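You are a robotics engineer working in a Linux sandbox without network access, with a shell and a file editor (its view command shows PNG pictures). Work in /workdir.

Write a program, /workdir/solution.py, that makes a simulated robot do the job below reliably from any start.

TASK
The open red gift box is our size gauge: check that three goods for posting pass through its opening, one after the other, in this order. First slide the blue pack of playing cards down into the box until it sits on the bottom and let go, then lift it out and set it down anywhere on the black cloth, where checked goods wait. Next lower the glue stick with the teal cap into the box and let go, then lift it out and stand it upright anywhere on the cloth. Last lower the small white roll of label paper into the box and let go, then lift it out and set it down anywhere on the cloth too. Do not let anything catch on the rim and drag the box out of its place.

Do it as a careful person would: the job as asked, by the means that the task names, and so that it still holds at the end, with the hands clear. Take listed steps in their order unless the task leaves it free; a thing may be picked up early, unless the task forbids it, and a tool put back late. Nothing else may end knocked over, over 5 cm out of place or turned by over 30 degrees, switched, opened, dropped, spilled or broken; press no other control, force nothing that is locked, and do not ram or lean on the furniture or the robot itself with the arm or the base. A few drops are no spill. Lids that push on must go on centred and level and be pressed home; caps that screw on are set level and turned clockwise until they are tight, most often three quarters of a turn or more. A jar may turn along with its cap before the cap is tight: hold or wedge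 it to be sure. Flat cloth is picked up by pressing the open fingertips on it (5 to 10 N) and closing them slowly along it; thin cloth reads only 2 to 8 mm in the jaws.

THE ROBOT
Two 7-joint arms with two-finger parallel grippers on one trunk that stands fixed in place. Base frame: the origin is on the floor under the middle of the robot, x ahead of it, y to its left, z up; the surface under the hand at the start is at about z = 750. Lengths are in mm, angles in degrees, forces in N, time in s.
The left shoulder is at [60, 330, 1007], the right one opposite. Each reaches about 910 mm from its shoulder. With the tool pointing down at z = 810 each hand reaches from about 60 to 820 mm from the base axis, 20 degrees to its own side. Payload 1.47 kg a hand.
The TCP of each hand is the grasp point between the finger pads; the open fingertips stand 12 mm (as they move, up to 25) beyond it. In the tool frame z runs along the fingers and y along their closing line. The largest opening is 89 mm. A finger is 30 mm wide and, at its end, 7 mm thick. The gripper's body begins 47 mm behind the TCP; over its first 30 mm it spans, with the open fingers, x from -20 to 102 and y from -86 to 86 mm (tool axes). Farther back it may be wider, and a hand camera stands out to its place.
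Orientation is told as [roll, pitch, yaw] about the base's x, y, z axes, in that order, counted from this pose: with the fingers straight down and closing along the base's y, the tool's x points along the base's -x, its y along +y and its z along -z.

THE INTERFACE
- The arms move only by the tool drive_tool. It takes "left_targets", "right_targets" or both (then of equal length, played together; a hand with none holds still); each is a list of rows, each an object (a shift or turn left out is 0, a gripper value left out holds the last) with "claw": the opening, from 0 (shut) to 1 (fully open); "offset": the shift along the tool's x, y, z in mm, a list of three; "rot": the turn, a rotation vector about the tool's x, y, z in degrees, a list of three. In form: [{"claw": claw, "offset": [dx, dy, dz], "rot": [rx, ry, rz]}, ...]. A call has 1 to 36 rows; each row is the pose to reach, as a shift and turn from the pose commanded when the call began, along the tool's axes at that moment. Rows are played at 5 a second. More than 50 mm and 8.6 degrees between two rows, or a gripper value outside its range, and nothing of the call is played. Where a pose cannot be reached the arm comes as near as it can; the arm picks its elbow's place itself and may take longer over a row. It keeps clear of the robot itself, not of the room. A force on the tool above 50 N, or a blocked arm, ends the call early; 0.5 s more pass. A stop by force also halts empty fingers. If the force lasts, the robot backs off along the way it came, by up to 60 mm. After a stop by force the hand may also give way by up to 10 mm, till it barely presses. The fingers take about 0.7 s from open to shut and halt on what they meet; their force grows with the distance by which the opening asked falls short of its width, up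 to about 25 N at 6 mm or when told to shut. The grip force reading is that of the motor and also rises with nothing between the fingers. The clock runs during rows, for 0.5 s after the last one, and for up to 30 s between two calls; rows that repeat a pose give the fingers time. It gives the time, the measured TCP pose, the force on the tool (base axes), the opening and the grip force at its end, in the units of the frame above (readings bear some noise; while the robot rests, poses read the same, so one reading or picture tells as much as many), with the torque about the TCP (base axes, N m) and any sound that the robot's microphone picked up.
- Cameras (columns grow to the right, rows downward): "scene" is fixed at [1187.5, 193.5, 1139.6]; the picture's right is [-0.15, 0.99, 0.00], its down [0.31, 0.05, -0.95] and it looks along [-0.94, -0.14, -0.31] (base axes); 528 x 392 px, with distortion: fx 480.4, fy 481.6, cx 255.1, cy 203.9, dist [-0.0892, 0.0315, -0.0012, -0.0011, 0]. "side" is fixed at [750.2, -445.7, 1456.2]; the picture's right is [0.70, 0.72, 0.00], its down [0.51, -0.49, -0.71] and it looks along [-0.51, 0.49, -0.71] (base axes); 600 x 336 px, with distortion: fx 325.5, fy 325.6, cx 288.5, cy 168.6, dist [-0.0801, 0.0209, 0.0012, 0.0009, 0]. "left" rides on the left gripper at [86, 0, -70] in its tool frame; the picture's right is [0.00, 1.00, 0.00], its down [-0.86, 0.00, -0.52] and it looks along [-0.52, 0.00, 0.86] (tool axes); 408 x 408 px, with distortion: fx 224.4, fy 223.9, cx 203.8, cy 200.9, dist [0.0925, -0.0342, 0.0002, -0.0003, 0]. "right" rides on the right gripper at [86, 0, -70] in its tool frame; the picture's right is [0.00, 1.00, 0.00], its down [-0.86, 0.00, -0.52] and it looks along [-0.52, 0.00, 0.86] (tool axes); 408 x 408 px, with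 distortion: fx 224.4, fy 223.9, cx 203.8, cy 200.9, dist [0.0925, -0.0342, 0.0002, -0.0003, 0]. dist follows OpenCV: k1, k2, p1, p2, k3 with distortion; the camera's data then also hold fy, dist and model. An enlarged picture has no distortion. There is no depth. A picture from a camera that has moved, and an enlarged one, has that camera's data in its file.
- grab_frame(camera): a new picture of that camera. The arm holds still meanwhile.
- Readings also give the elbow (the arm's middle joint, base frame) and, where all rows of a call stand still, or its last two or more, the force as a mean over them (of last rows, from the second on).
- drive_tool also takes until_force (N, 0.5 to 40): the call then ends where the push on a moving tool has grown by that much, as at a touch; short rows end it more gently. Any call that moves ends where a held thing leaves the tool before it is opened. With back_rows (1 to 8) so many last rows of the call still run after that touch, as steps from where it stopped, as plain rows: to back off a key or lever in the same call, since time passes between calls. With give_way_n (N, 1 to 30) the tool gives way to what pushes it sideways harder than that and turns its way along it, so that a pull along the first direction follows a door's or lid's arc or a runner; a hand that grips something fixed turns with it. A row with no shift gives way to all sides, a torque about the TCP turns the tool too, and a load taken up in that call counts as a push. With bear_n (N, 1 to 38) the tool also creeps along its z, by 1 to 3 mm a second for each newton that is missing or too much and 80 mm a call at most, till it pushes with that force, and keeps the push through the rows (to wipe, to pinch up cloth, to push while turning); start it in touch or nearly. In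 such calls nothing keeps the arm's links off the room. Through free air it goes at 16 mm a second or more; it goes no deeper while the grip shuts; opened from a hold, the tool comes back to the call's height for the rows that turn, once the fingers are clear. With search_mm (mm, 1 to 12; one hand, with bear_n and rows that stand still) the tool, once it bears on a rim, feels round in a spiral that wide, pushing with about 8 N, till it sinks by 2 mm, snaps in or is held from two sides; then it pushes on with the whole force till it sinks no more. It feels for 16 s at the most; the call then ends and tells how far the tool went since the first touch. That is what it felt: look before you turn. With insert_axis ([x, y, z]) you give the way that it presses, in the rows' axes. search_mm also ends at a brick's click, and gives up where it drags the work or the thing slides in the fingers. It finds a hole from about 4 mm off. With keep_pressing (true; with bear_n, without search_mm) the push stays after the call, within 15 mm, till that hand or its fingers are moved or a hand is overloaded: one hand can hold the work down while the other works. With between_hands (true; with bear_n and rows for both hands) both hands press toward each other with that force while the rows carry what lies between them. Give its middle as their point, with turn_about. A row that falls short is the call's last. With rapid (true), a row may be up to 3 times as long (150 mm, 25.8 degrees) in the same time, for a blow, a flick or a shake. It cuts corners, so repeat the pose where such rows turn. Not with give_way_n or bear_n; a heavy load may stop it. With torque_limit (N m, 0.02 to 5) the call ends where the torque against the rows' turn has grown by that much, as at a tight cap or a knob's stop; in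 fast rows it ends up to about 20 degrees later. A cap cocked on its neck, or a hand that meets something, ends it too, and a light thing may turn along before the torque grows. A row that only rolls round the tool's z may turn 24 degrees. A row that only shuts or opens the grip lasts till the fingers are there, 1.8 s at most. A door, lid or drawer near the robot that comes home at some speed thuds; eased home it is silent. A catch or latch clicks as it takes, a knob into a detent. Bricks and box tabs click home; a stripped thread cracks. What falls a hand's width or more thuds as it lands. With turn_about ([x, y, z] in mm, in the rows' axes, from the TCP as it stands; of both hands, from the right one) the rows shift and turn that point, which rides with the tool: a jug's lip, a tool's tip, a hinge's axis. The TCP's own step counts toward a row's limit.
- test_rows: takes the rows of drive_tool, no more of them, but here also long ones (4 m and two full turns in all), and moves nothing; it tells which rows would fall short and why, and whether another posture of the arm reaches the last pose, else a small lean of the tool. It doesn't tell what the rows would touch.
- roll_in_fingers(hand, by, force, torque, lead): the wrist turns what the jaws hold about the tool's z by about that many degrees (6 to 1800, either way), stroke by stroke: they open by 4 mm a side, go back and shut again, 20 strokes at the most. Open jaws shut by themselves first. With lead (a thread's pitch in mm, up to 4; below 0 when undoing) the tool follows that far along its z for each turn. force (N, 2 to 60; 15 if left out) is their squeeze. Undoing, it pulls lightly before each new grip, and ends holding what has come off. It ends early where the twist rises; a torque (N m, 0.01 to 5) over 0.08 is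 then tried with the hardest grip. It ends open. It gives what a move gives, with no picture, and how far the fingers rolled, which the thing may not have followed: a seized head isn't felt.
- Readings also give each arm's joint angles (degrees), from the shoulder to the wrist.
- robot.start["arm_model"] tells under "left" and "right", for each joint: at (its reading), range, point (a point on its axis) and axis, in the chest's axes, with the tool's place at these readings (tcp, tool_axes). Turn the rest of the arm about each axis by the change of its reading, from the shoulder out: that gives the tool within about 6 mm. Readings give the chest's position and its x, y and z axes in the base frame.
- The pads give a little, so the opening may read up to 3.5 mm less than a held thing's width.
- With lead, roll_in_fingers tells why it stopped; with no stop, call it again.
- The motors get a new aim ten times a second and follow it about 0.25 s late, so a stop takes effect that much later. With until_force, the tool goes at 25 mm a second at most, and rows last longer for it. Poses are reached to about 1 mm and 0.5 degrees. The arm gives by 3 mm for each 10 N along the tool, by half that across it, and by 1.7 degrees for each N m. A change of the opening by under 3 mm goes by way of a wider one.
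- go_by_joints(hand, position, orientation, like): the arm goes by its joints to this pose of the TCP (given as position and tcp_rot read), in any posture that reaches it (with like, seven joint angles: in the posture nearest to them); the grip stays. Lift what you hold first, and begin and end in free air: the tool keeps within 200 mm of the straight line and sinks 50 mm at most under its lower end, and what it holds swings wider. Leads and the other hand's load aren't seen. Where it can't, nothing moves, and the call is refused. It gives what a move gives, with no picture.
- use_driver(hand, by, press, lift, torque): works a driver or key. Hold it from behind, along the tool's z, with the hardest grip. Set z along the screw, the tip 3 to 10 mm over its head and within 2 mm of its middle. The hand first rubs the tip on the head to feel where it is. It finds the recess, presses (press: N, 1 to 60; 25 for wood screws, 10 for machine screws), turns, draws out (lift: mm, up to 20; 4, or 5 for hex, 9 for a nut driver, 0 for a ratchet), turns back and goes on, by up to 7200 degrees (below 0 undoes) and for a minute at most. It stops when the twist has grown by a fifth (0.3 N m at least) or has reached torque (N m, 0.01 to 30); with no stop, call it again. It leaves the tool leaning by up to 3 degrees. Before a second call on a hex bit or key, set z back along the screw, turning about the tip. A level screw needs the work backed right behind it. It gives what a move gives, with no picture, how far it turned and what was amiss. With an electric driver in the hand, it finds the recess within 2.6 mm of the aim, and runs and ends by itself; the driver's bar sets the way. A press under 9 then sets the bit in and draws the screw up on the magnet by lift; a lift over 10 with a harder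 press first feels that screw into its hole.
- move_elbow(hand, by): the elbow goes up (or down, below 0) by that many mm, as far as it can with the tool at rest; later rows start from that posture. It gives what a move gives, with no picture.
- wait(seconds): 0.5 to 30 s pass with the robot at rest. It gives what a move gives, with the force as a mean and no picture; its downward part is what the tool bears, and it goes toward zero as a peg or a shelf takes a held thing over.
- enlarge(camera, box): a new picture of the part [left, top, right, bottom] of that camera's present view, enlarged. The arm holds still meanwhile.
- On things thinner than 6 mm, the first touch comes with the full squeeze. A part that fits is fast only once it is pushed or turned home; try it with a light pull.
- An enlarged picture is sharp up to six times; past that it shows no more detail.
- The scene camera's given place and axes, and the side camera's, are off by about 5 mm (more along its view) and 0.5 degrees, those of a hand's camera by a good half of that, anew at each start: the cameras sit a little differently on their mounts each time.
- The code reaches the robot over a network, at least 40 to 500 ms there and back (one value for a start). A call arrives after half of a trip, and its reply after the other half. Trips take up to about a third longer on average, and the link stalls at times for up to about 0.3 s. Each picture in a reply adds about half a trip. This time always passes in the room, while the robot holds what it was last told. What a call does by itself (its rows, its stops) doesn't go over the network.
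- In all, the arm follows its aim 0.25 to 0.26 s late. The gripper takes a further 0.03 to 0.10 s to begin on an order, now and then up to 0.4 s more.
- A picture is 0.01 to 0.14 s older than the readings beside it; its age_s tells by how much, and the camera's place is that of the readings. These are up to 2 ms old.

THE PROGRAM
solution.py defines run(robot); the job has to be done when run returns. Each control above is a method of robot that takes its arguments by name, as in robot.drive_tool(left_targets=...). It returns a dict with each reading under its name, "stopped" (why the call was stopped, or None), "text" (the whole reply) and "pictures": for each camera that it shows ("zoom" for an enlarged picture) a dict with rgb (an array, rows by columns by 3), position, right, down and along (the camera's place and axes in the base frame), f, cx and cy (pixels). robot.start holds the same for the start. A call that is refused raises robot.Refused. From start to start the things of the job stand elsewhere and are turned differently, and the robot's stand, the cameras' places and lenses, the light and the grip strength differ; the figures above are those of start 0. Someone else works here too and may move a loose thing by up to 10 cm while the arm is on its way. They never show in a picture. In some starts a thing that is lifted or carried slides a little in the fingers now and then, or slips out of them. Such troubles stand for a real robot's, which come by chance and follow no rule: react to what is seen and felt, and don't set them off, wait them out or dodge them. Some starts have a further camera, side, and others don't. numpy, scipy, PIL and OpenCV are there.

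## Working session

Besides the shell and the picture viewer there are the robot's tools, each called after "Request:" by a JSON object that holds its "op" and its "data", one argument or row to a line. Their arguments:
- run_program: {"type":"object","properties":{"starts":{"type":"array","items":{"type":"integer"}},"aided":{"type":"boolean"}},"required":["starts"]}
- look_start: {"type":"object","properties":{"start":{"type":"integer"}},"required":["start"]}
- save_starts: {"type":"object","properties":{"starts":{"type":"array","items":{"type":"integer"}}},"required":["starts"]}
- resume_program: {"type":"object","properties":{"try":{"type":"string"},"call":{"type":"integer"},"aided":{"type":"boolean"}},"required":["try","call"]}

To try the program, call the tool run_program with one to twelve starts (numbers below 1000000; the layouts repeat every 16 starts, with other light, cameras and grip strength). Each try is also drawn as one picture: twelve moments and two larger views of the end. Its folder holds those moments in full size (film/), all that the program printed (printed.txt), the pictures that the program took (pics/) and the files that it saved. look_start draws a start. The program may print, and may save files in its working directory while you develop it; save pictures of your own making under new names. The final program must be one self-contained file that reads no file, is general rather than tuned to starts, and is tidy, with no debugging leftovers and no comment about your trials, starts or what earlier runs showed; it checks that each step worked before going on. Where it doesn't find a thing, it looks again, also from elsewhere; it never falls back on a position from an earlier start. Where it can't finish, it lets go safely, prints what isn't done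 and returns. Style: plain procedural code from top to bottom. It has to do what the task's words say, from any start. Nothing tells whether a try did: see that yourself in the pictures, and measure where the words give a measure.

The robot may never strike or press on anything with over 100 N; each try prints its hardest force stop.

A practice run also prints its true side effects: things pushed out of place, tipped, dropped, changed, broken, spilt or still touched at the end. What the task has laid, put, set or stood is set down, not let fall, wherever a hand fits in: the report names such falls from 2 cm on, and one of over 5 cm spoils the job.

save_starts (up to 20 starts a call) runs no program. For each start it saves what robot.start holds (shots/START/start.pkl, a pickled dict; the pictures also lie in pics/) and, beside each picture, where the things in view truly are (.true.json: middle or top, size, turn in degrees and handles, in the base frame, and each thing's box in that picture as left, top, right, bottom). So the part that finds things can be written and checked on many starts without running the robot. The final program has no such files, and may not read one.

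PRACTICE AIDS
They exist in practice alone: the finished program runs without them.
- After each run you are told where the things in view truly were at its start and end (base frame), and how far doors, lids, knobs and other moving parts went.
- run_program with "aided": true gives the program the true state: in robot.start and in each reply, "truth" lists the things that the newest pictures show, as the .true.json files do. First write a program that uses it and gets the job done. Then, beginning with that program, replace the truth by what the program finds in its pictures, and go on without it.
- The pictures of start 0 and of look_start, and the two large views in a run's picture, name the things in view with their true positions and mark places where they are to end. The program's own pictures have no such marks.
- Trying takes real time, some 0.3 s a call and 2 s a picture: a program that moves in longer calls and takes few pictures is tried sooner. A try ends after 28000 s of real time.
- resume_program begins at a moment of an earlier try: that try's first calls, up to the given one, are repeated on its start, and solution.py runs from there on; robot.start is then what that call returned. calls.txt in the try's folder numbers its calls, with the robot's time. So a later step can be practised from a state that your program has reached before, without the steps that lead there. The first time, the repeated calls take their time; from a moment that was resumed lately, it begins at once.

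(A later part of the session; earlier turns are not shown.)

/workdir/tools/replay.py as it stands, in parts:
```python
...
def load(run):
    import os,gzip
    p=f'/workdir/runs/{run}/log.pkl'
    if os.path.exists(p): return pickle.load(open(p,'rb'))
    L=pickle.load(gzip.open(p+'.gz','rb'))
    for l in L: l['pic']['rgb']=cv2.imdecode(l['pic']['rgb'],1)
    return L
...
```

Request:
{"op": "run_program", "data": {
  "starts": [200,201,202,203,204,205,206,207,208,209,210,211]
}}

```text
start 200: the program ran to its end; ended at 314 s after 168 calls; force stops 0; side effects: none; picture: runs/024_start200/film.png
truly, at the start (base frame, mm): pack of cards middle [457.0, -300.0, 759.0], turned -59.0 degrees; gift box top [491.0, 147.0, 754.0], turned 93.0 degrees; work cloth middle [667.0, -189.0, 751.0]; glue stick middle [301.0, -91.0, 798.0], turned 11.0 degrees; gift box middle [491.0, 147.0, 771.0], turned 93.0 degrees; thermal label roll middle [380.0, 159.0, 766.0], turned -32.0 degrees; checked sticker pack middle [706.0, 140.0, 777.0], turned -135.0 degrees; rosebud sticker pack middle [715.0, 153.0, 777.0], turned -135.0 degrees; star sticker book middle [714.0, 139.0, 775.0], turned -135.0 degrees; posy sticker pack middle [718.0, 146.0, 778.0], turned -135.0 degrees; tulip sticker pack middle [716.0, 158.0, 776.0], turned -135.0 degrees; lilac sticker pack middle [711.0, 168.0, 769.0], turned -135.0 degrees; night sticker pack middle [714.0, 165.0, 771.0], turned -135.0 degrees; pond sticker pack middle [711.0, 170.0, 769.0], turned -135.0 degrees; pebble sticker pack middle [727.0, 103.0, 783.0], turned -135.0 degrees; bunny sticker pack middle [733.0, 134.0, 784.0], turned -135.0 degrees
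truly, at the end (base frame, mm): pack of cards middle [611.0, -300.0, 761.0], turned -132.0 degrees; gift box top [491.0, 147.0, 754.0], turned 93.0 degrees; work cloth middle [667.0, -189.0, 751.0]; glue stick middle [617.0, -161.0, 800.0], turned 0.0 degrees; gift box middle [491.0, 147.0, 771.0], turned 93.0 degrees; thermal label roll middle [580.0, -35.0, 767.0], turned 40.0 degrees; pen case lid middle [761.0, -96.0, 772.0], turned to -0.0 degrees (shut 0.0, open 115.0); pen case middle [761.0, -96.0, 757.0], turned -90.0 degrees; rosy sticker pack middle [738.0, 89.0, 789.0], turned -135.0 degrees; landscape sticker pack middle [742.0, 96.0, 788.0], turned -135.0 degrees; pebble sticker pack middle [727.0, 103.0, 783.0], turned -135.0 degrees; bunny sticker book middle [754.0, 99.0, 779.0], turned -135.0 degrees; wash washi tape middle [842.0, 62.0, 823.0], turned 102.0 degrees; vine sticker pack middle [771.0, 97.0, 785.0], turned -135.0 degrees; memo flag pack middle [791.0, 26.0, 751.0], turned -161.0 degrees; bear sticker book middle [739.0, 114.0, 777.0], turned -135.0 degrees
truly, parts that move: pen case lid turns from 0 (shut) to 115 (open) degrees: -0 at the start, -0 to -0 on the way, -0 at the end; resin lamp drawer slides from 0 (shut) to 105 (open) mm: 0 at the start, 0 to 0 on the way, 0 at the end; resin lamp switch slides from 0 (shut) to 12 (open) mm: 0 at the start, 0 to 0 on the way, 0 at the end
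Setback: the pack of cards slipped out of the fingers
Setback: the pack of cards slipped out of the fingers
All three goods have passed through the box and wait on the cloth.

start 201: the program ran to its end; ended at 414 s after 219 calls; force stops 0; side effects: none; picture: runs/024_start201/film.png
truly, at the start (base frame, mm): pack of cards middle [389.0, -237.0, 759.0], turned 69.0 degrees; gift box top [538.0, 305.0, 754.0], turned -12.0 degrees; work cloth middle [767.0, -139.0, 751.0]; glue stick middle [581.0, -340.0, 798.0], turned 156.0 degrees; gift box middle [538.0, 305.0, 771.0], turned -12.0 degrees; thermal label roll middle [507.0, 430.0, 766.0], turned -6.0 degrees
truly, at the end (base frame, mm): pack of cards middle [709.0, -245.0, 761.0], turned 112.0 degrees; gift box top [538.0, 305.0, 754.0], turned -12.0 degrees; work cloth middle [767.0, -139.0, 751.0]; glue stick middle [670.0, 21.0, 800.0], turned 179.0 degrees; gift box middle [538.0, 305.0, 771.0], turned -12.0 degrees; thermal label roll middle [705.0, -104.0, 767.0], turned 125.0 degrees; pen case lid middle [861.0, -46.0, 772.0], turned to -0.0 degrees (shut 0.0, open 115.0); pen case middle [861.0, -46.0, 757.0], turned -90.0 degrees; rosy sticker pack middle [838.0, 139.0, 789.0], turned -135.0 degrees; landscape sticker pack middle [842.0, 146.0, 788.0], turned -135.0 degrees; pebble sticker pack middle [827.0, 153.0, 783.0], turned -135.0 degrees; eraser middle [939.0, -30.0, 756.0], turned -72.0 degrees; mini glue bottle middle [928.0, 17.0, 761.0], turned -156.0 degrees; memo flag pack middle [891.0, 76.0, 751.0], turned -161.0 degrees; bunny sticker book middle [854.0, 149.0, 779.0], turned -135.0 degrees; narrow dotted washi tape middle [941.0, 99.0, 813.0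], turned -59.0 degrees
truly, parts that move: pen case lid turns from 0 (shut) to 115 (open) degrees: -0 at the start, -0 to -0 on the way, -0 at the end
Setback: the pack of cards slipped out of the fingers
Setback: the pack of cards slipped out of the fingers
All three goods have passed through the box and wait on the cloth.

start 202: the program ran to its end; ended at 337 s after 164 calls; force stops 0; side effects: none; picture: runs/024_start202/film.png
truly, at the start (base frame, mm): pack of cards middle [453.0, -255.0, 759.0], turned 35.0 degrees; gift box top [409.0, 71.0, 754.0], turned -64.0 degrees; work cloth middle [717.0, -189.0, 751.0]; glue stick middle [349.0, -211.0, 798.0], turned 53.0 degrees; gift box middle [409.0, 71.0, 771.0], turned -64.0 degrees; thermal label roll middle [456.0, 431.0, 766.0], turned 103.0 degrees; checked sticker pack middle [756.0, 140.0, 777.0], turned -135.0 degrees; rosebud sticker pack middle [765.0, 153.0, 777.0], turned -135.0 degrees; star sticker book middle [764.0, 139.0, 775.0], turned -135.0 degrees; tulip sticker pack middle [766.0, 158.0, 776.0], turned -135.0 degrees; posy sticker pack middle [768.0, 146.0, 778.0], turned -135.0 degrees; pond sticker pack middle [761.0, 170.0, 769.0], turned -135.0 degrees; lilac sticker pack middle [761.0, 168.0, 769.0], turned -135.0 degrees; night sticker pack middle [764.0, 165.0, 771.0], turned -135.0 degrees; pebble sticker pack middle [777.0, 103.0, 783.0], turned -135.0 degrees; toadstool sticker book middle [776.0, 127.0, 776.0], turned -135.0 degrees
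truly, at the end (base frame, mm): pack of cards middle [666.0, -300.0, 761.0], turned 78.0 degrees; gift box top [409.0, 71.0, 754.0], turned -64.0 degrees; work cloth middle [717.0, -189.0, 751.0]; glue stick middle [668.0, -159.0, 800.0], turned 52.0 degrees; gift box middle [409.0, 71.0, 771.0], turned -64.0 degrees; thermal label roll middle [629.0, -37.0, 767.0], turned 162.0 degrees; pen case lid middle [811.0, -96.0, 772.0], turned to -0.0 degrees (shut 0.0, open 115.0); pen case middle [811.0, -96.0, 757.0], turned -90.0 degrees; eraser middle [889.0, -80.0, 756.0], turned -72.0 degrees; mini memo pad middle [912.0, -78.0, 755.0], turned -72.0 degrees; mini glue bottle middle [878.0, -33.0, 761.0], turned -156.0 degrees; open-fronted desk box middle [969.0, -137.0, 782.0], turned -91.0 degrees; wide cloud washi tape middle [962.0, -38.0, 829.0], turned -72.0 degrees; memo block middle [875.0, -9.0, 752.0], turned -164.0 degrees; memo flag pack middle [841.0, 26.0, 751.0], turned -161.0 degrees; rosy sticker pack middle [788.0, 89.0, 789.0], turned -135.0 degrees
truly, parts that move: pen case lid turns from 0 (shut) to 115 (open) degrees: -0 at the start, -0 to -0 on the way, -0 at the end
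Setback: the label roll is not where it was a moment ago
All three goods have passed through the box and wait on the cloth.

start 203: the program ran to its end; ended at 302 s after 162 calls; force stops 0; side effects: none; picture: runs/024_start203/film.png
truly, at the start (base frame, mm): pack of cards middle [322.0, -67.0, 759.0], turned -159.0 degrees; gift box top [462.0, 162.0, 754.0], turned -85.0 degrees; work cloth middle [667.0, -139.0, 751.0]; glue stick middle [289.0, -391.0, 798.0], turned 40.0 degrees; gift box middle [462.0, 162.0, 771.0], turned -85.0 degrees; thermal label roll middle [488.0, 445.0, 766.0], turned 8.0 degrees; checked sticker pack middle [706.0, 190.0, 777.0], turned -135.0 degrees; pond sticker pack middle [711.0, 220.0, 769.0], turned -135.0 degrees; rosebud sticker pack middle [715.0, 203.0, 777.0], turned -135.0 degrees; lilac sticker pack middle [711.0, 218.0, 769.0], turned -135.0 degrees; tulip sticker pack middle [716.0, 208.0, 776.0], turned -135.0 degrees; night sticker pack middle [714.0, 215.0, 771.0], turned -135.0 degrees; posy sticker pack middle [718.0, 196.0, 778.0], turned -135.0 degrees; star sticker book middle [714.0, 189.0, 775.0], turned -135.0 degrees; bunny sticker pack middle [733.0, 184.0, 784.0], turned -135.0 degrees; toadstool sticker book middle [726.0, 177.0, 776.0], turned -135.0 degrees
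truly, at the end (base frame, mm): pack of cards middle [614.0, -244.0, 761.0], turned -126.0 degrees; gift box top [462.0, 162.0, 754.0], turned -85.0 degrees; work cloth middle [667.0, -139.0, 751.0]; glue stick middle [665.0, -12.0, 800.0], turned 102.0 degrees; gift box middle [462.0, 162.0, 771.0], turned -85.0 degrees; thermal label roll middle [604.0, -81.0, 767.0], turned -82.0 degrees; pen case lid middle [761.0, -46.0, 772.0], turned to -0.0 degrees (shut 0.0, open 115.0); pen case middle [761.0, -46.0, 757.0], turned -90.0 degrees; eraser middle [839.0, -30.0, 756.0], turned -72.0 degrees; open-fronted desk box middle [919.0, -87.0, 782.0], turned -91.0 degrees; mini memo pad middle [862.0, -28.0, 755.0], turned -72.0 degrees; mini glue bottle middle [828.0, 17.0, 761.0], turned -156.0 degrees; wide cloud washi tape middle [912.0, 12.0, 829.0], turned -72.0 degrees; memo block middle [825.0, 41.0, 752.0], turned -164.0 degrees; wide moss washi tape middle [890.0, 47.0, 809.0], turned -95.0 degrees; memo flag pack middle [791.0, 76.0, 751.0], turned -161.0 degrees
truly, parts that move: pen case lid turns from 0 (shut) to 115 (open) degrees: -0 at the start, -0 to -0 on the way, -0 at the end; resin lamp switch slides from 0 (shut) to 12 (open) mm: 0 at the start, 0 to 0 on the way, 0 at the end; resin lamp drawer slides from 0 (shut) to 105 (open) mm: 0 at the start, 0 to 0 on the way, 0 at the end
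All three goods have passed through the box and wait on the cloth.

start 204: the program ran to its end; ended at 302 s after 154 calls; force stops 0; side effects: none; picture: runs/024_start204/film.png
truly, at the start (base frame, mm): pack of cards middle [352.0, -163.0, 759.0], turned -38.0 degrees; gift box top [353.0, 115.0, 754.0], turned 59.0 degrees; work cloth middle [667.0, -139.0, 751.0]; glue stick middle [397.0, -391.0, 798.0], turned 16.0 degrees; gift box middle [353.0, 115.0, 771.0], turned 59.0 degrees; thermal label roll middle [345.0, 508.0, 766.0], turned -42.0 degrees
truly, at the end (base frame, mm): pack of cards middle [606.0, -250.0, 761.0], turned 23.0 degrees; gift box top [353.0, 115.0, 754.0], turned 59.0 degrees; work cloth middle [667.0, -139.0, 751.0]; glue stick middle [619.0, -108.0, 800.0], turned 22.0 degrees; gift box middle [353.0, 115.0, 771.0], turned 59.0 degrees; thermal label roll middle [585.0, 10.0, 767.0], turned 164.0 degrees; pen case lid middle [761.0, -46.0, 772.0], turned to -0.0 degrees (shut 0.0, open 115.0); pen case middle [761.0, -46.0, 757.0], turned -90.0 degrees; rosy sticker pack middle [738.0, 139.0, 789.0], turned -135.0 degrees; landscape sticker pack middle [742.0, 146.0, 788.0], turned -135.0 degrees; pebble sticker pack middle [727.0, 153.0, 783.0], turned -135.0 degrees; narrow dotted washi tape middle [841.0, 99.0, 813.0], turned -59.0 degrees; wash washi tape middle [842.0, 112.0, 823.0], turned 102.0 degrees; bunny sticker book middle [754.0, 149.0, 779.0], turned -135.0 degrees; vine sticker pack middle [771.0, 147.0, 785.0], turned -135.0 degrees; mini glue bottle middle [828.0, 17.0, 761.0], turned -156.0 degrees
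truly, parts that move: pen case lid turns from 0 (shut) to 115 (open) degrees: -0 at the start, -0 to -0 on the way, -0 at the end; resin lamp drawer slides from 0 (shut) to 105 (open) mm: 0 at the start, 0 to 0 on the way, 0 at the end
All three goods have passed through the box and wait on the cloth.

start 205: the program ran to its end; ended at 271 s after 149 calls; force stops 0; side effects: none; picture: runs/024_start205/film.png
truly, at the start (base frame, mm): pack of cards middle [462.0, -88.0, 759.0], turned -83.0 degrees; gift box top [387.0, 50.0, 754.0], turned 22.0 degrees; work cloth middle [667.0, -139.0, 751.0]; glue stick middle [343.0, -168.0, 798.0], turned 87.0 degrees; gift box middle [387.0, 50.0, 771.0], turned 22.0 degrees; thermal label roll middle [451.0, 253.0, 766.0], turned -128.0 degrees; checked sticker pack middle [706.0, 190.0, 777.0], turned -135.0 degrees; rosebud sticker pack middle [715.0, 203.0, 777.0], turned -135.0 degrees; star sticker book middle [714.0, 189.0, 775.0], turned -135.0 degrees; posy sticker pack middle [718.0, 196.0, 778.0], turned -135.0 degrees; tulip sticker pack middle [716.0, 208.0, 776.0], turned -135.0 degrees; night sticker pack middle [714.0, 215.0, 771.0], turned -135.0 degrees; lilac sticker pack middle [711.0, 218.0, 769.0], turned -135.0 degrees; pond sticker pack middle [711.0, 221.0, 769.0], turned -135.0 degrees; sprig sticker pack middle [720.0, 204.0, 776.0], turned -135.0 degrees; pebble sticker pack middle [727.0, 153.0, 783.0], turned -135.0 degrees
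truly, at the end (base frame, mm): pack of cards middle [611.0, -250.0, 761.0], turned -7.0 degrees; gift box top [387.0, 50.0, 754.0], turned 22.0 degrees; work cloth middle [667.0, -139.0, 751.0]; glue stick middle [619.0, -114.0, 800.0], turned 54.0 degrees; gift box middle [387.0, 50.0, 771.0], turned 22.0 degrees; thermal label roll middle [587.0, 10.0, 767.0], turned 164.0 degrees; pen case lid middle [761.0, -46.0, 772.0], turned to -0.0 degrees (shut 0.0, open 115.0); pen case middle [761.0, -46.0, 757.0], turned -90.0 degrees; rosy sticker pack middle [738.0, 139.0, 789.0], turned -135.0 degrees; landscape sticker pack middle [742.0, 146.0, 788.0], turned -135.0 degrees; pebble sticker pack middle [727.0, 153.0, 783.0], turned -135.0 degrees; narrow dotted washi tape middle [841.0, 99.0, 813.0], turned -59.0 degrees; wash washi tape middle [842.0, 112.0, 823.0], turned 102.0 degrees; bunny sticker book middle [754.0, 149.0, 779.0], turned -135.0 degrees; vine sticker pack middle [771.0, 147.0, 785.0], turned -135.0 degrees; mini glue bottle middle [828.0, 17.0, 761.0], turned -156.0 degrees
truly, parts that move: pen case lid turns from 0 (shut) to 115 (open) degrees: -0 at the start, -0 to -0 on the way, -0 at the end; resin lamp switch slides from 0 (shut) to 12 (open) mm: 0 at the start, 0 to 0 on the way, 0 at the end; resin lamp drawer slides from 0 (shut) to 105 (open) mm: 0 at the start, 0 to 0 on the way, 0 at the end
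All three goods have passed through the box and wait on the cloth.

start 206: the program ran to its end; ended at 314 s after 155 calls; force stops 0; side effects: none; picture: runs/024_start206/film.png
truly, at the start (base frame, mm): pack of cards middle [457.0, -67.0, 759.0], turned 167.0 degrees; gift box top [498.0, 77.0, 754.0], turned 76.0 degrees; work cloth middle [717.0, -139.0, 751.0]; glue stick middle [485.0, -401.0, 798.0], turned 98.0 degrees; gift box middle [498.0, 77.0, 771.0], turned 76.0 degrees; thermal label roll middle [446.0, 505.0, 766.0], turned 170.0 degrees; checked sticker pack middle [756.0, 190.0, 777.0], turned -135.0 degrees; star sticker book middle [764.0, 189.0, 775.0], turned -135.0 degrees; rosebud sticker pack middle [765.0, 203.0, 777.0], turned -135.0 degrees; posy sticker pack middle [768.0, 196.0, 778.0], turned -135.0 degrees; pebble sticker pack middle [777.0, 153.0, 783.0], turned -135.0 degrees; tulip sticker pack middle [766.0, 208.0, 776.0], turned -135.0 degrees; night sticker pack middle [764.0, 215.0, 771.0], turned -135.0 degrees; lilac sticker pack middle [761.0, 218.0, 769.0], turned -135.0 degrees; sprig sticker pack middle [770.0, 203.0, 776.0], turned -135.0 degrees; pond sticker pack middle [761.0, 220.0, 769.0], turned -135.0 degrees
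truly, at the end (base frame, mm): pack of cards middle [656.0, -5.0, 761.0], turned -104.0 degrees; gift box top [498.0, 77.0, 754.0], turned 76.0 degrees; work cloth middle [717.0, -139.0, 751.0]; glue stick middle [654.0, -253.0, 800.0], turned 167.0 degrees; gift box middle [498.0, 77.0, 771.0], turned 76.0 degrees; thermal label roll middle [712.0, -151.0, 767.0], turned 150.0 degrees; pen case lid middle [811.0, -46.0, 772.0], turned to -0.0 degrees (shut 0.0, open 115.0); pen case middle [811.0, -46.0, 757.0], turned -90.0 degrees; rosy sticker pack middle [788.0, 139.0, 789.0], turned -135.0 degrees; landscape sticker pack middle [792.0, 146.0, 788.0], turned -135.0 degrees; pebble sticker pack middle [777.0, 153.0, 783.0], turned -135.0 degrees; eraser middle [889.0, -30.0, 756.0], turned -72.0 degrees; mini glue bottle middle [878.0, 17.0, 761.0], turned -156.0 degrees; narrow dotted washi tape middle [891.0, 99.0, 813.0], turned -59.0 degrees; memo flag pack middle [841.0, 76.0, 751.0], turned -161.0 degrees; wash washi tape middle [892.0, 112.0, 823.0], turned 102.0 degrees
truly, parts that move: pen case lid turns from 0 (shut) to 115 (open) degrees: -0 at the start, -0 to -0 on the way, -0 at the end; resin lamp drawer slides from 0 (shut) to 105 (open) mm: 0 at the start, 0 to 0 on the way, 0 at the end; resin lamp switch slides from 0 (shut) to 12 (open) mm: 0 at the start, 0 to 0 on the way, 0 at the end
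All three goods have passed through the box and wait on the cloth.

start 207: the program ran to its end; ended at 265 s after 142 calls; force stops 0; side effects: none; picture: runs/024_start207/film.png
truly, at the start (base frame, mm): pack of cards middle [268.0, -70.0, 759.0], turned -21.0 degrees; gift box top [445.0, 218.0, 754.0], turned 166.0 degrees; work cloth middle [617.0, -89.0, 751.0]; glue stick middle [445.0, -18.0, 798.0], turned -75.0 degrees; gift box middle [445.0, 218.0, 771.0], turned 166.0 degrees; thermal label roll middle [351.0, 500.0, 766.0], turned 107.0 degrees; checked sticker pack middle [656.0, 240.0, 777.0], turned -135.0 degrees
truly, at the end (base frame, mm): pack of cards middle [604.0, -20.0, 761.0], turned 103.0 degrees; gift box top [445.0, 218.0, 754.0], turned 166.0 degrees; work cloth middle [617.0, -89.0, 751.0]; glue stick middle [524.0, 70.0, 800.0], turned -14.0 degrees; gift box middle [445.0, 218.0, 771.0], turned 166.0 degrees; thermal label roll middle [532.0, -160.0, 767.0], turned -121.0 degrees; pen case lid middle [711.0, 4.0, 772.0], turned to -0.0 degrees (shut 0.0, open 115.0); pen case middle [711.0, 4.0, 757.0], turned -90.0 degrees; rosy sticker pack middle [688.0, 189.0, 789.0], turned -135.0 degrees; landscape sticker pack middle [692.0, 196.0, 788.0], turned -135.0 degrees; pebble sticker pack middle [677.0, 203.0, 783.0], turned -135.0 degrees; bunny sticker book middle [704.0, 199.0, 779.0], turned -135.0 degrees; vine sticker pack middle [721.0, 197.0, 785.0], turned -135.0 degrees; narrow dotted washi tape middle [791.0, 149.0, 813.0], turned -59.0 degrees; wash washi tape middle [792.0, 162.0, 823.0], turned 102.0 degrees; bear sticker book middle [689.0, 214.0, 777.0], turned -135.0 degrees
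truly, parts that move: pen case lid turns from 0 (shut) to 115 (open) degrees: -0 at the start, -0 to -0 on the way, -0 at the end
Setback: the label roll is not where it was a moment ago
All three goods have passed through the box and wait on the cloth.

start 208: the program ran to its end; ended at 269 s after 145 calls; force stops 0; side effects: none; picture: runs/024_start208/film.png
truly, at the start (base frame, mm): pack of cards middle [464.0, -29.0, 759.0], turned -4.0 degrees; gift box top [444.0, 118.0, 754.0], turned 100.0 degrees; work cloth middle [667.0, -89.0, 751.0]; glue stick middle [325.0, -118.0, 798.0], turned 27.0 degrees; gift box middle [444.0, 118.0, 771.0], turned 100.0 degrees; thermal label roll middle [357.0, 321.0, 766.0], turned -59.0 degrees; checked sticker pack middle [706.0, 240.0, 777.0], turned -135.0 degrees; pen case lid middle [761.0, 4.0, 772.0], turned to -0.0 degrees (shut 0.0, open 115.0); star sticker book middle [715.0, 239.0, 775.0], turned -135.0 degrees; rosebud sticker pack middle [715.0, 253.0, 777.0], turned -135.0 degrees; posy sticker pack middle [718.0, 246.0, 778.0], turned -135.0 degrees; tulip sticker pack middle [716.0, 258.0, 776.0], turned -135.0 degrees
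truly, at the end (base frame, mm): pack of cards middle [609.0, -200.0, 761.0], turned 58.0 degrees; gift box top [444.0, 118.0, 754.0], turned 100.0 degrees; work cloth middle [667.0, -89.0, 751.0]; glue stick middle [621.0, -60.0, 800.0], turned 56.0 degrees; gift box middle [444.0, 118.0, 771.0], turned 100.0 degrees; thermal label roll middle [615.0, 40.0, 767.0], turned -73.0 degrees; pen case lid middle [761.0, 4.0, 772.0], turned to -0.0 degrees (shut 0.0, open 115.0); pen case middle [761.0, 4.0, 757.0], turned -90.0 degrees; eraser middle [839.0, 20.0, 756.0], turned -72.0 degrees; mini glue bottle middle [828.0, 67.0, 761.0], turned -156.0 degrees; mini memo pad middle [862.0, 22.0, 755.0], turned -72.0 degrees; open-fronted desk box middle [919.0, -37.0, 782.0], turned -91.0 degrees; memo block middle [825.0, 91.0, 752.0], turned -164.0 degrees; wide cloud washi tape middle [912.0, 62.0, 829.0], turned -72.0 degrees; memo flag pack middle [791.0, 126.0, 751.0], turned -161.0 degrees; rosy sticker pack middle [738.0, 189.0, 789.0], turned -135.0 degrees
truly, parts that move: pen case lid turns from 0 (shut) to 115 (open) degrees: -0 at the start, -0 to -0 on the way, -0 at the end; resin lamp switch slides from 0 (shut) to 12 (open) mm: 0 at the start, 0 to 0 on the way, 0 at the end; resin lamp drawer slides from 0 (shut) to 105 (open) mm: 0 at the start, 0 to 0 on the way, 0 at the end
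Setback: the label roll slipped out of the fingers
All three goods have passed through the box and wait on the cloth.

start 209: the program ran to its end; ended at 323 s after 174 calls; force stops 0; side effects: none; picture: runs/024_start209/film.png
truly, at the start (base frame, mm): pack of cards middle [382.0, -39.0, 759.0], turned 54.0 degrees; gift box top [308.0, 127.0, 754.0], turned -155.0 degrees; work cloth middle [667.0, -139.0, 751.0]; glue stick middle [296.0, -52.0, 798.0], turned -104.0 degrees; gift box middle [308.0, 127.0, 771.0], turned -155.0 degrees; thermal label roll middle [357.0, 442.0, 766.0], turned 122.0 degrees; checked sticker pack middle [706.0, 190.0, 777.0], turned -135.0 degrees; rosebud sticker pack middle [715.0, 203.0, 777.0], turned -135.0 degrees; pond sticker pack middle [711.0, 220.0, 769.0], turned -135.0 degrees; tulip sticker pack middle [716.0, 208.0, 776.0], turned -135.0 degrees; lilac sticker pack middle [711.0, 218.0, 769.0], turned -135.0 degrees; night sticker pack middle [714.0, 215.0, 771.0], turned -135.0 degrees; posy sticker pack middle [718.0, 196.0, 778.0], turned -135.0 degrees; star sticker book middle [714.0, 189.0, 775.0], turned -135.0 degrees; bunny sticker pack middle [733.0, 184.0, 784.0], turned -135.0 degrees; toadstool sticker book middle [726.0, 177.0, 776.0], turned -135.0 degrees
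truly, at the end (base frame, mm): pack of cards middle [620.0, -20.0, 761.0], turned 13.0 degrees; gift box top [308.0, 127.0, 754.0], turned -155.0 degrees; work cloth middle [667.0, -139.0, 751.0]; glue stick middle [562.0, -137.0, 800.0], turned -79.0 degrees; gift box middle [308.0, 127.0, 771.0], turned -155.0 degrees; thermal label roll middle [715.0, -266.0, 767.0], turned 51.0 degrees; pen case lid middle [761.0, -46.0, 772.0], turned to -0.0 degrees (shut 0.0, open 115.0); pen case middle [761.0, -46.0, 757.0], turned -90.0 degrees; open-fronted desk box middle [919.0, -87.0, 782.0], turned -91.0 degrees; wide cloud washi tape middle [912.0, 12.0, 829.0], turned -72.0 degrees; mini glue bottle middle [828.0, 17.0, 761.0], turned -156.0 degrees; wide moss washi tape middle [890.0, 47.0, 809.0], turned -95.0 degrees; wide garden washi tape middle [916.0, 49.0, 838.0], turned -110.0 degrees; memo block middle [825.0, 41.0, 752.0], turned -164.0 degrees; wide wave washi tape middle [916.0, 36.0, 800.0], turned -102.0 degrees; narrow dotted washi tape middle [841.0, 99.0, 813.0], turned -59.0 degrees
truly, parts that move: pen case lid turns from 0 (shut) to 115 (open) degrees: -0 at the start, -0 to -0 on the way, -0 at the end; resin lamp drawer slides from 0 (shut) to 105 (open) mm: 0 at the start, 0 to 0 on the way, 0 at the end
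Setback: the pack of cards slipped out of the fingers
Setback: the label roll slipped out of the fingers
All three goods have passed through the box and wait on the cloth.

start 210: the program ran to its end; ended at 257 s after 135 calls; force stops 0; side effects: none; picture: runs/024_start210/film.png
truly, at the start (base frame, mm): pack of cards middle [406.0, -133.0, 759.0], turned 105.0 degrees; gift box top [449.0, 61.0, 754.0], turned -166.0 degrees; work cloth middle [717.0, -139.0, 751.0]; glue stick middle [459.0, -382.0, 798.0], turned -49.0 degrees; gift box middle [449.0, 61.0, 771.0], turned -166.0 degrees; thermal label roll middle [541.0, 271.0, 766.0], turned -33.0 degrees; checked sticker pack middle [756.0, 190.0, 777.0], turned -135.0 degrees; star sticker book middle [764.0, 189.0, 775.0], turned -135.0 degrees; rosebud sticker pack middle [765.0, 203.0, 777.0], turned -135.0 degrees; posy sticker pack middle [768.0, 196.0, 778.0], turned -135.0 degrees; tulip sticker pack middle [766.0, 208.0, 776.0], turned -135.0 degrees; lilac sticker pack middle [761.0, 218.0, 769.0], turned -135.0 degrees; pond sticker pack middle [761.0, 220.0, 769.0], turned -135.0 degrees; night sticker pack middle [764.0, 215.0, 771.0], turned -135.0 degrees; sprig sticker pack middle [770.0, 203.0, 776.0], turned -135.0 degrees; pebble sticker pack middle [777.0, 153.0, 783.0], turned -135.0 degrees
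truly, at the end (base frame, mm): pack of cards middle [661.0, -244.0, 761.0], turned 143.0 degrees; gift box top [449.0, 61.0, 754.0], turned -166.0 degrees; work cloth middle [717.0, -139.0, 751.0]; glue stick middle [666.0, -104.0, 800.0], turned -30.0 degrees; gift box middle [449.0, 61.0, 771.0], turned -166.0 degrees; thermal label roll middle [630.0, 15.0, 767.0], turned -14.0 degrees; pen case lid middle [811.0, -46.0, 772.0], turned to -0.0 degrees (shut 0.0, open 115.0); pen case middle [811.0, -46.0, 757.0], turned -90.0 degrees; rosy sticker pack middle [788.0, 139.0, 789.0], turned -135.0 degrees; landscape sticker pack middle [792.0, 146.0, 788.0], turned -135.0 degrees; pebble sticker pack middle [777.0, 153.0, 783.0], turned -135.0 degrees; vine sticker pack middle [821.0, 147.0, 785.0], turned -135.0 degrees; narrow dotted washi tape middle [891.0, 99.0, 813.0], turned -59.0 degrees; wash washi tape middle [892.0, 112.0, 823.0], turned 102.0 degrees; memo flag pack middle [841.0, 76.0, 751.0], turned -161.0 degrees; mini glue bottle middle [878.0, 17.0, 761.0], turned -156.0 degrees
truly, parts that move: pen case lid turns from 0 (shut) to 115 (open) degrees: -0 at the start, -0 to -0 on the way, -0 at the end; resin lamp switch slides from 0 (shut) to 12 (open) mm: 0 at the start, 0 to 0 on the way, 0 at the end; resin lamp drawer slides from 0 (shut) to 105 (open) mm: 0 at the start, 0 to 0 on the way, 0 at the end
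All three goods have passed through the box and wait on the cloth.

start 211: the program ran to its end; ended at 335 s after 154 calls; force stops 0; side effects: none; picture: runs/024_start211/film.png
truly, at the start (base frame, mm): pack of cards middle [386.0, -247.0, 759.0], turned -136.0 degrees; gift box top [412.0, 39.0, 754.0], turned 10.0 degrees; work cloth middle [717.0, -189.0, 751.0]; glue stick middle [354.0, -152.0, 798.0], turned 124.0 degrees; gift box middle [412.0, 39.0, 771.0], turned 10.0 degrees; thermal label roll middle [407.0, 441.0, 766.0], turned -99.0 degrees; checked sticker pack middle [756.0, 140.0, 777.0], turned -135.0 degrees; rosebud sticker pack middle [765.0, 153.0, 777.0], turned -135.0 degrees; star sticker book middle [764.0, 139.0, 775.0], turned -135.0 degrees; posy sticker pack middle [768.0, 146.0, 778.0], turned -135.0 degrees; tulip sticker pack middle [766.0, 158.0, 776.0], turned -135.0 degrees; lilac sticker pack middle [761.0, 168.0, 769.0], turned -135.0 degrees; night sticker pack middle [764.0, 165.0, 771.0], turned -135.0 degrees; pond sticker pack middle [761.0, 170.0, 769.0], turned -135.0 degrees; sprig sticker pack middle [770.0, 153.0, 776.0], turned -135.0 degrees; pebble sticker pack middle [777.0, 103.0, 783.0], turned -135.0 degrees
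truly, at the end (base frame, mm): pack of cards middle [661.0, -299.0, 761.0], turned 138.0 degrees; gift box top [412.0, 39.0, 754.0], turned 10.0 degrees; work cloth middle [717.0, -189.0, 751.0]; glue stick middle [665.0, -161.0, 800.0], turned 117.0 degrees; gift box middle [412.0, 39.0, 771.0], turned 10.0 degrees; thermal label roll middle [634.0, -37.0, 767.0], turned -78.0 degrees; pen case lid middle [811.0, -96.0, 772.0], turned to -0.0 degrees (shut 0.0, open 115.0); pen case middle [811.0, -96.0, 757.0], turned -90.0 degrees; eraser middle [889.0, -80.0, 756.0], turned -72.0 degrees; mini memo pad middle [912.0, -78.0, 755.0], turned -72.0 degrees; mini glue bottle middle [878.0, -33.0, 761.0], turned -156.0 degrees; open-fronted desk box middle [969.0, -137.0, 782.0], turned -91.0 degrees; wide cloud washi tape middle [962.0, -38.0, 829.0], turned -72.0 degrees; memo block middle [875.0, -9.0, 752.0], turned -164.0 degrees; memo flag pack middle [841.0, 26.0, 751.0], turned -161.0 degrees; rosy sticker pack middle [788.0, 89.0, 789.0], turned -135.0 degrees
truly, parts that move: pen case lid turns from 0 (shut) to 115 (open) degrees: -0 at the start, -0 to -0 on the way, -0 at the end; resin lamp switch slides from 0 (shut) to 12 (open) mm: 0 at the start, 0 to 0 on the way, 0 at the end; resin lamp drawer slides from 0 (shut) to 105 (open) mm: 0 at the start, 0 to 0 on the way, 0 at the end
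All three goods have passed through the box and wait on the cloth.
```

View /workdir/runs/024_start201/film.png

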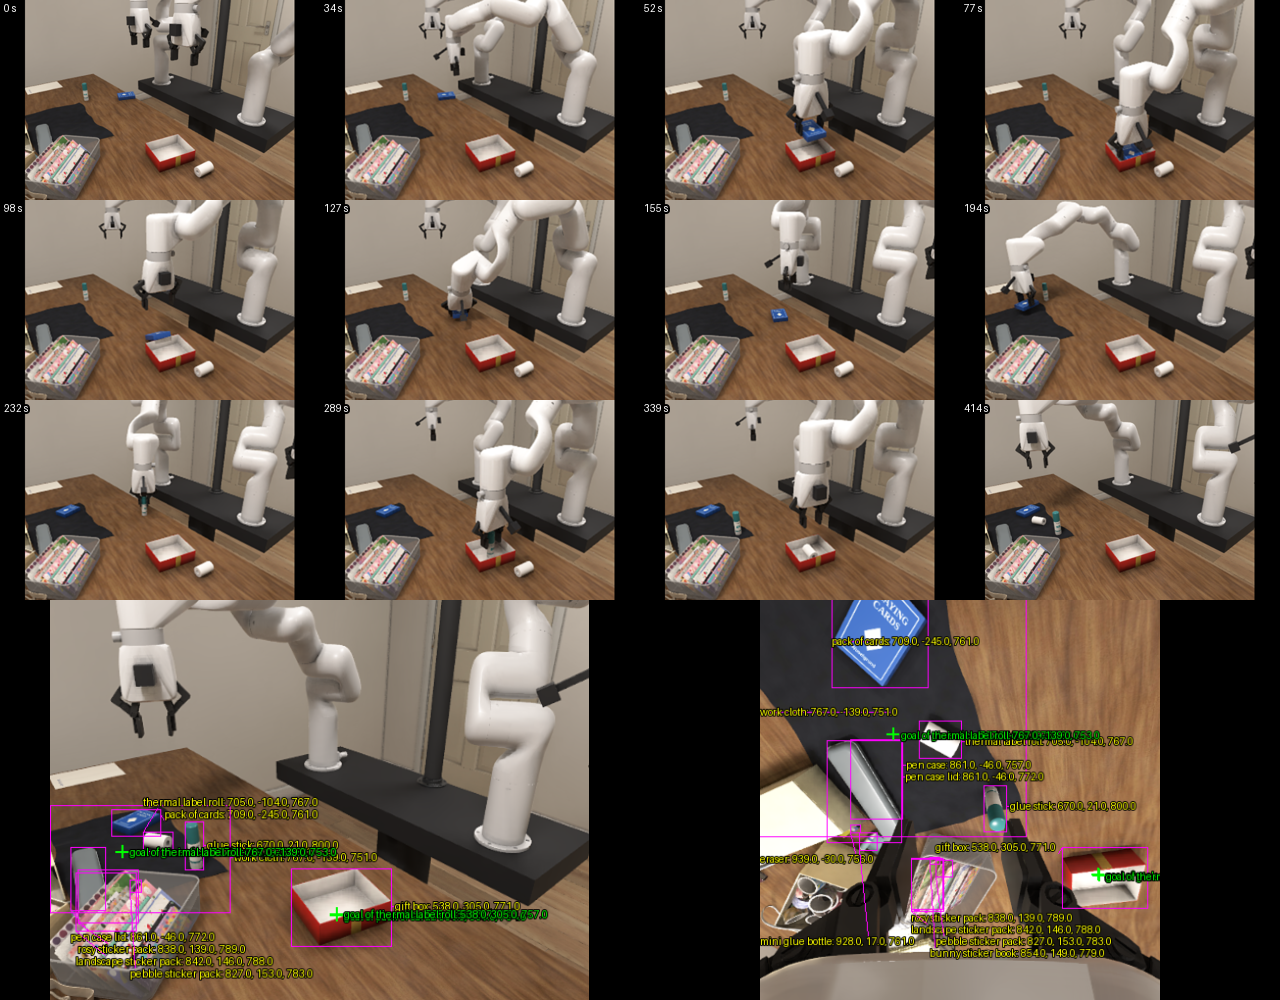

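```bash
cd /workdir && ls runs/024_start201 runs/024_start201/film; ls runs/024_start201/pics | head -80 | tr '\n' ' '; cat runs/024_start201/printed.txt
```

```text
runs/024_start201:
calls.txt
film
film.png
pics
printed.txt
solution.py

runs/024_start201/film:
00_0s.png
01_34s.png
02_52s.png
03_77s.png
04_98s.png
05_127s.png
06_155s.png
07_194s.png
08_232s.png
09_289s.png
10_339s.png
11_414s.png
000_left.json 000_left.png 000_right.json 000_right.png 000_scene.json 000_scene.png 000_side.json 000_side.png 006_right.json 006_right.png 011_left.json 011_left.png 014_left.json 014_left.png 016_left.json 016_left.png 019_left.json 019_left.png 025_left.json 025_left.png 032_left.json 032_left.png 042_left.json 042_left.png 044_left.json 044_left.png 048_left.json 048_left.png 058_left.json 058_left.png 061_left.json 061_left.png 063_left.json 063_left.png 066_left.json 066_left.png 068_left.json 068_left.png 071_left.json 071_left.png 074_left.json 074_left.png 081_left.json 081_left.png 090_left.json 090_left.png 096_right.json 096_right.png 099_right.json 099_right.png 101_right.json 101_right.png 105_right.json 105_right.png 113_right.json 113_right.png 115_right.json 115_right.png 119_right.json 119_right.png 124_right.json 124_right.png 132_right.json 132_right.png 135_right.json 135_right.png 139_right.json 139_right.png 145_right.json 145_right.png 153_right.json 153_right.png 159_left.json 159_left.png 162_left.json 162_left.png 168_left.json 168_left.png 170_left.json 170_left.png Setback: the pack of cards slipped out of the fingers
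Setback: the pack of cards slipped out of the fingers
All three goods have passed through the box and wait on the cloth.
```

```bash
cd /workdir && cat runs/024_start201/pics/025_left.json; cat > tools/boxsheet.py <<'EOF'
import sys,glob,json,re,numpy as np,cv2
run=sys.argv[1]; boxes=json.loads(sys.argv[2])
rows=[]
for s,b in boxes.items():
    d=f'/workdir/runs/{run}_start{s}'; tiles=[]
    fs=sorted(glob.glob(d+'/pics/*_left.json')+glob.glob(d+'/pics/*_right.json'))
    for f in fs:
        j=json.load(open(f)); p=np.array(j['position']); A=np.array([j['right'],j['down'],j['along']])
        q=A@(np.array([b[0],b[1],775])-p)
        if np.linalg.norm(p[:2]-b[:2])>45 or p[2]>990: continue
        u=q[:2]/q[2]*j['f']+[j['cx'],j['cy']]; r=int(95/q[2]*j['f'])
        im=cv2.copyMakeBorder(cv2.imread(f[:-4]+'png'),200,200,200,200,0); x,y=(u+200).astype(int)
        t=cv2.resize(im[y-r:y+r,x-r:x+r],(104,104),interpolation=cv2.INTER_AREA)
        cv2.putText(t,f.split('/')[-1][:3],(2,11),0,0.38,(0,255,255),1); tiles.append(t)
    last=cv2.resize(cv2.imread(fs[-1][:-4]+'png')[:300],(141,104),interpolation=cv2.INTER_AREA)
    tiles=tiles[-11:]; row=np.zeros((104,104*11+141+40,3),np.uint8)
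    cv2.putText(row,s,(2,55),0,0.5,(255,255,255),1)
    for i,t in enumerate(tiles): row[:,40+104*i:144+104*i]=t
    row[:,-141:]=last; rows.append(row)
cv2.imwrite('/workdir/out/sheet.png',np.vstack(rows))
EOF
python3 tools/boxsheet.py 024 '{"200":[491,147],"201":[538,305],"202":[409,71],"203":[462,162],"204":[353,115],"205":[387,50],"206":[498,77],"207":[445,218],"208":[444,118],"209":[308,127],"210":[449,61],"211":[412,39]}'
```

```text
{"position": [469.2, -268.9, 863.1], "right": [-0.3617, -0.9323, 0.0016], "down": [-0.7998, 0.3112, 0.5133], "along": [-0.4791, 0.1844, -0.8582], "f": 224.4, "cx": 203.8, "cy": 200.9, "fy": 223.9, "dist": [0.0925, -0.0342, 0.0002, -0.0003, 0], "model": "radial", "age_s": 0.074}
```

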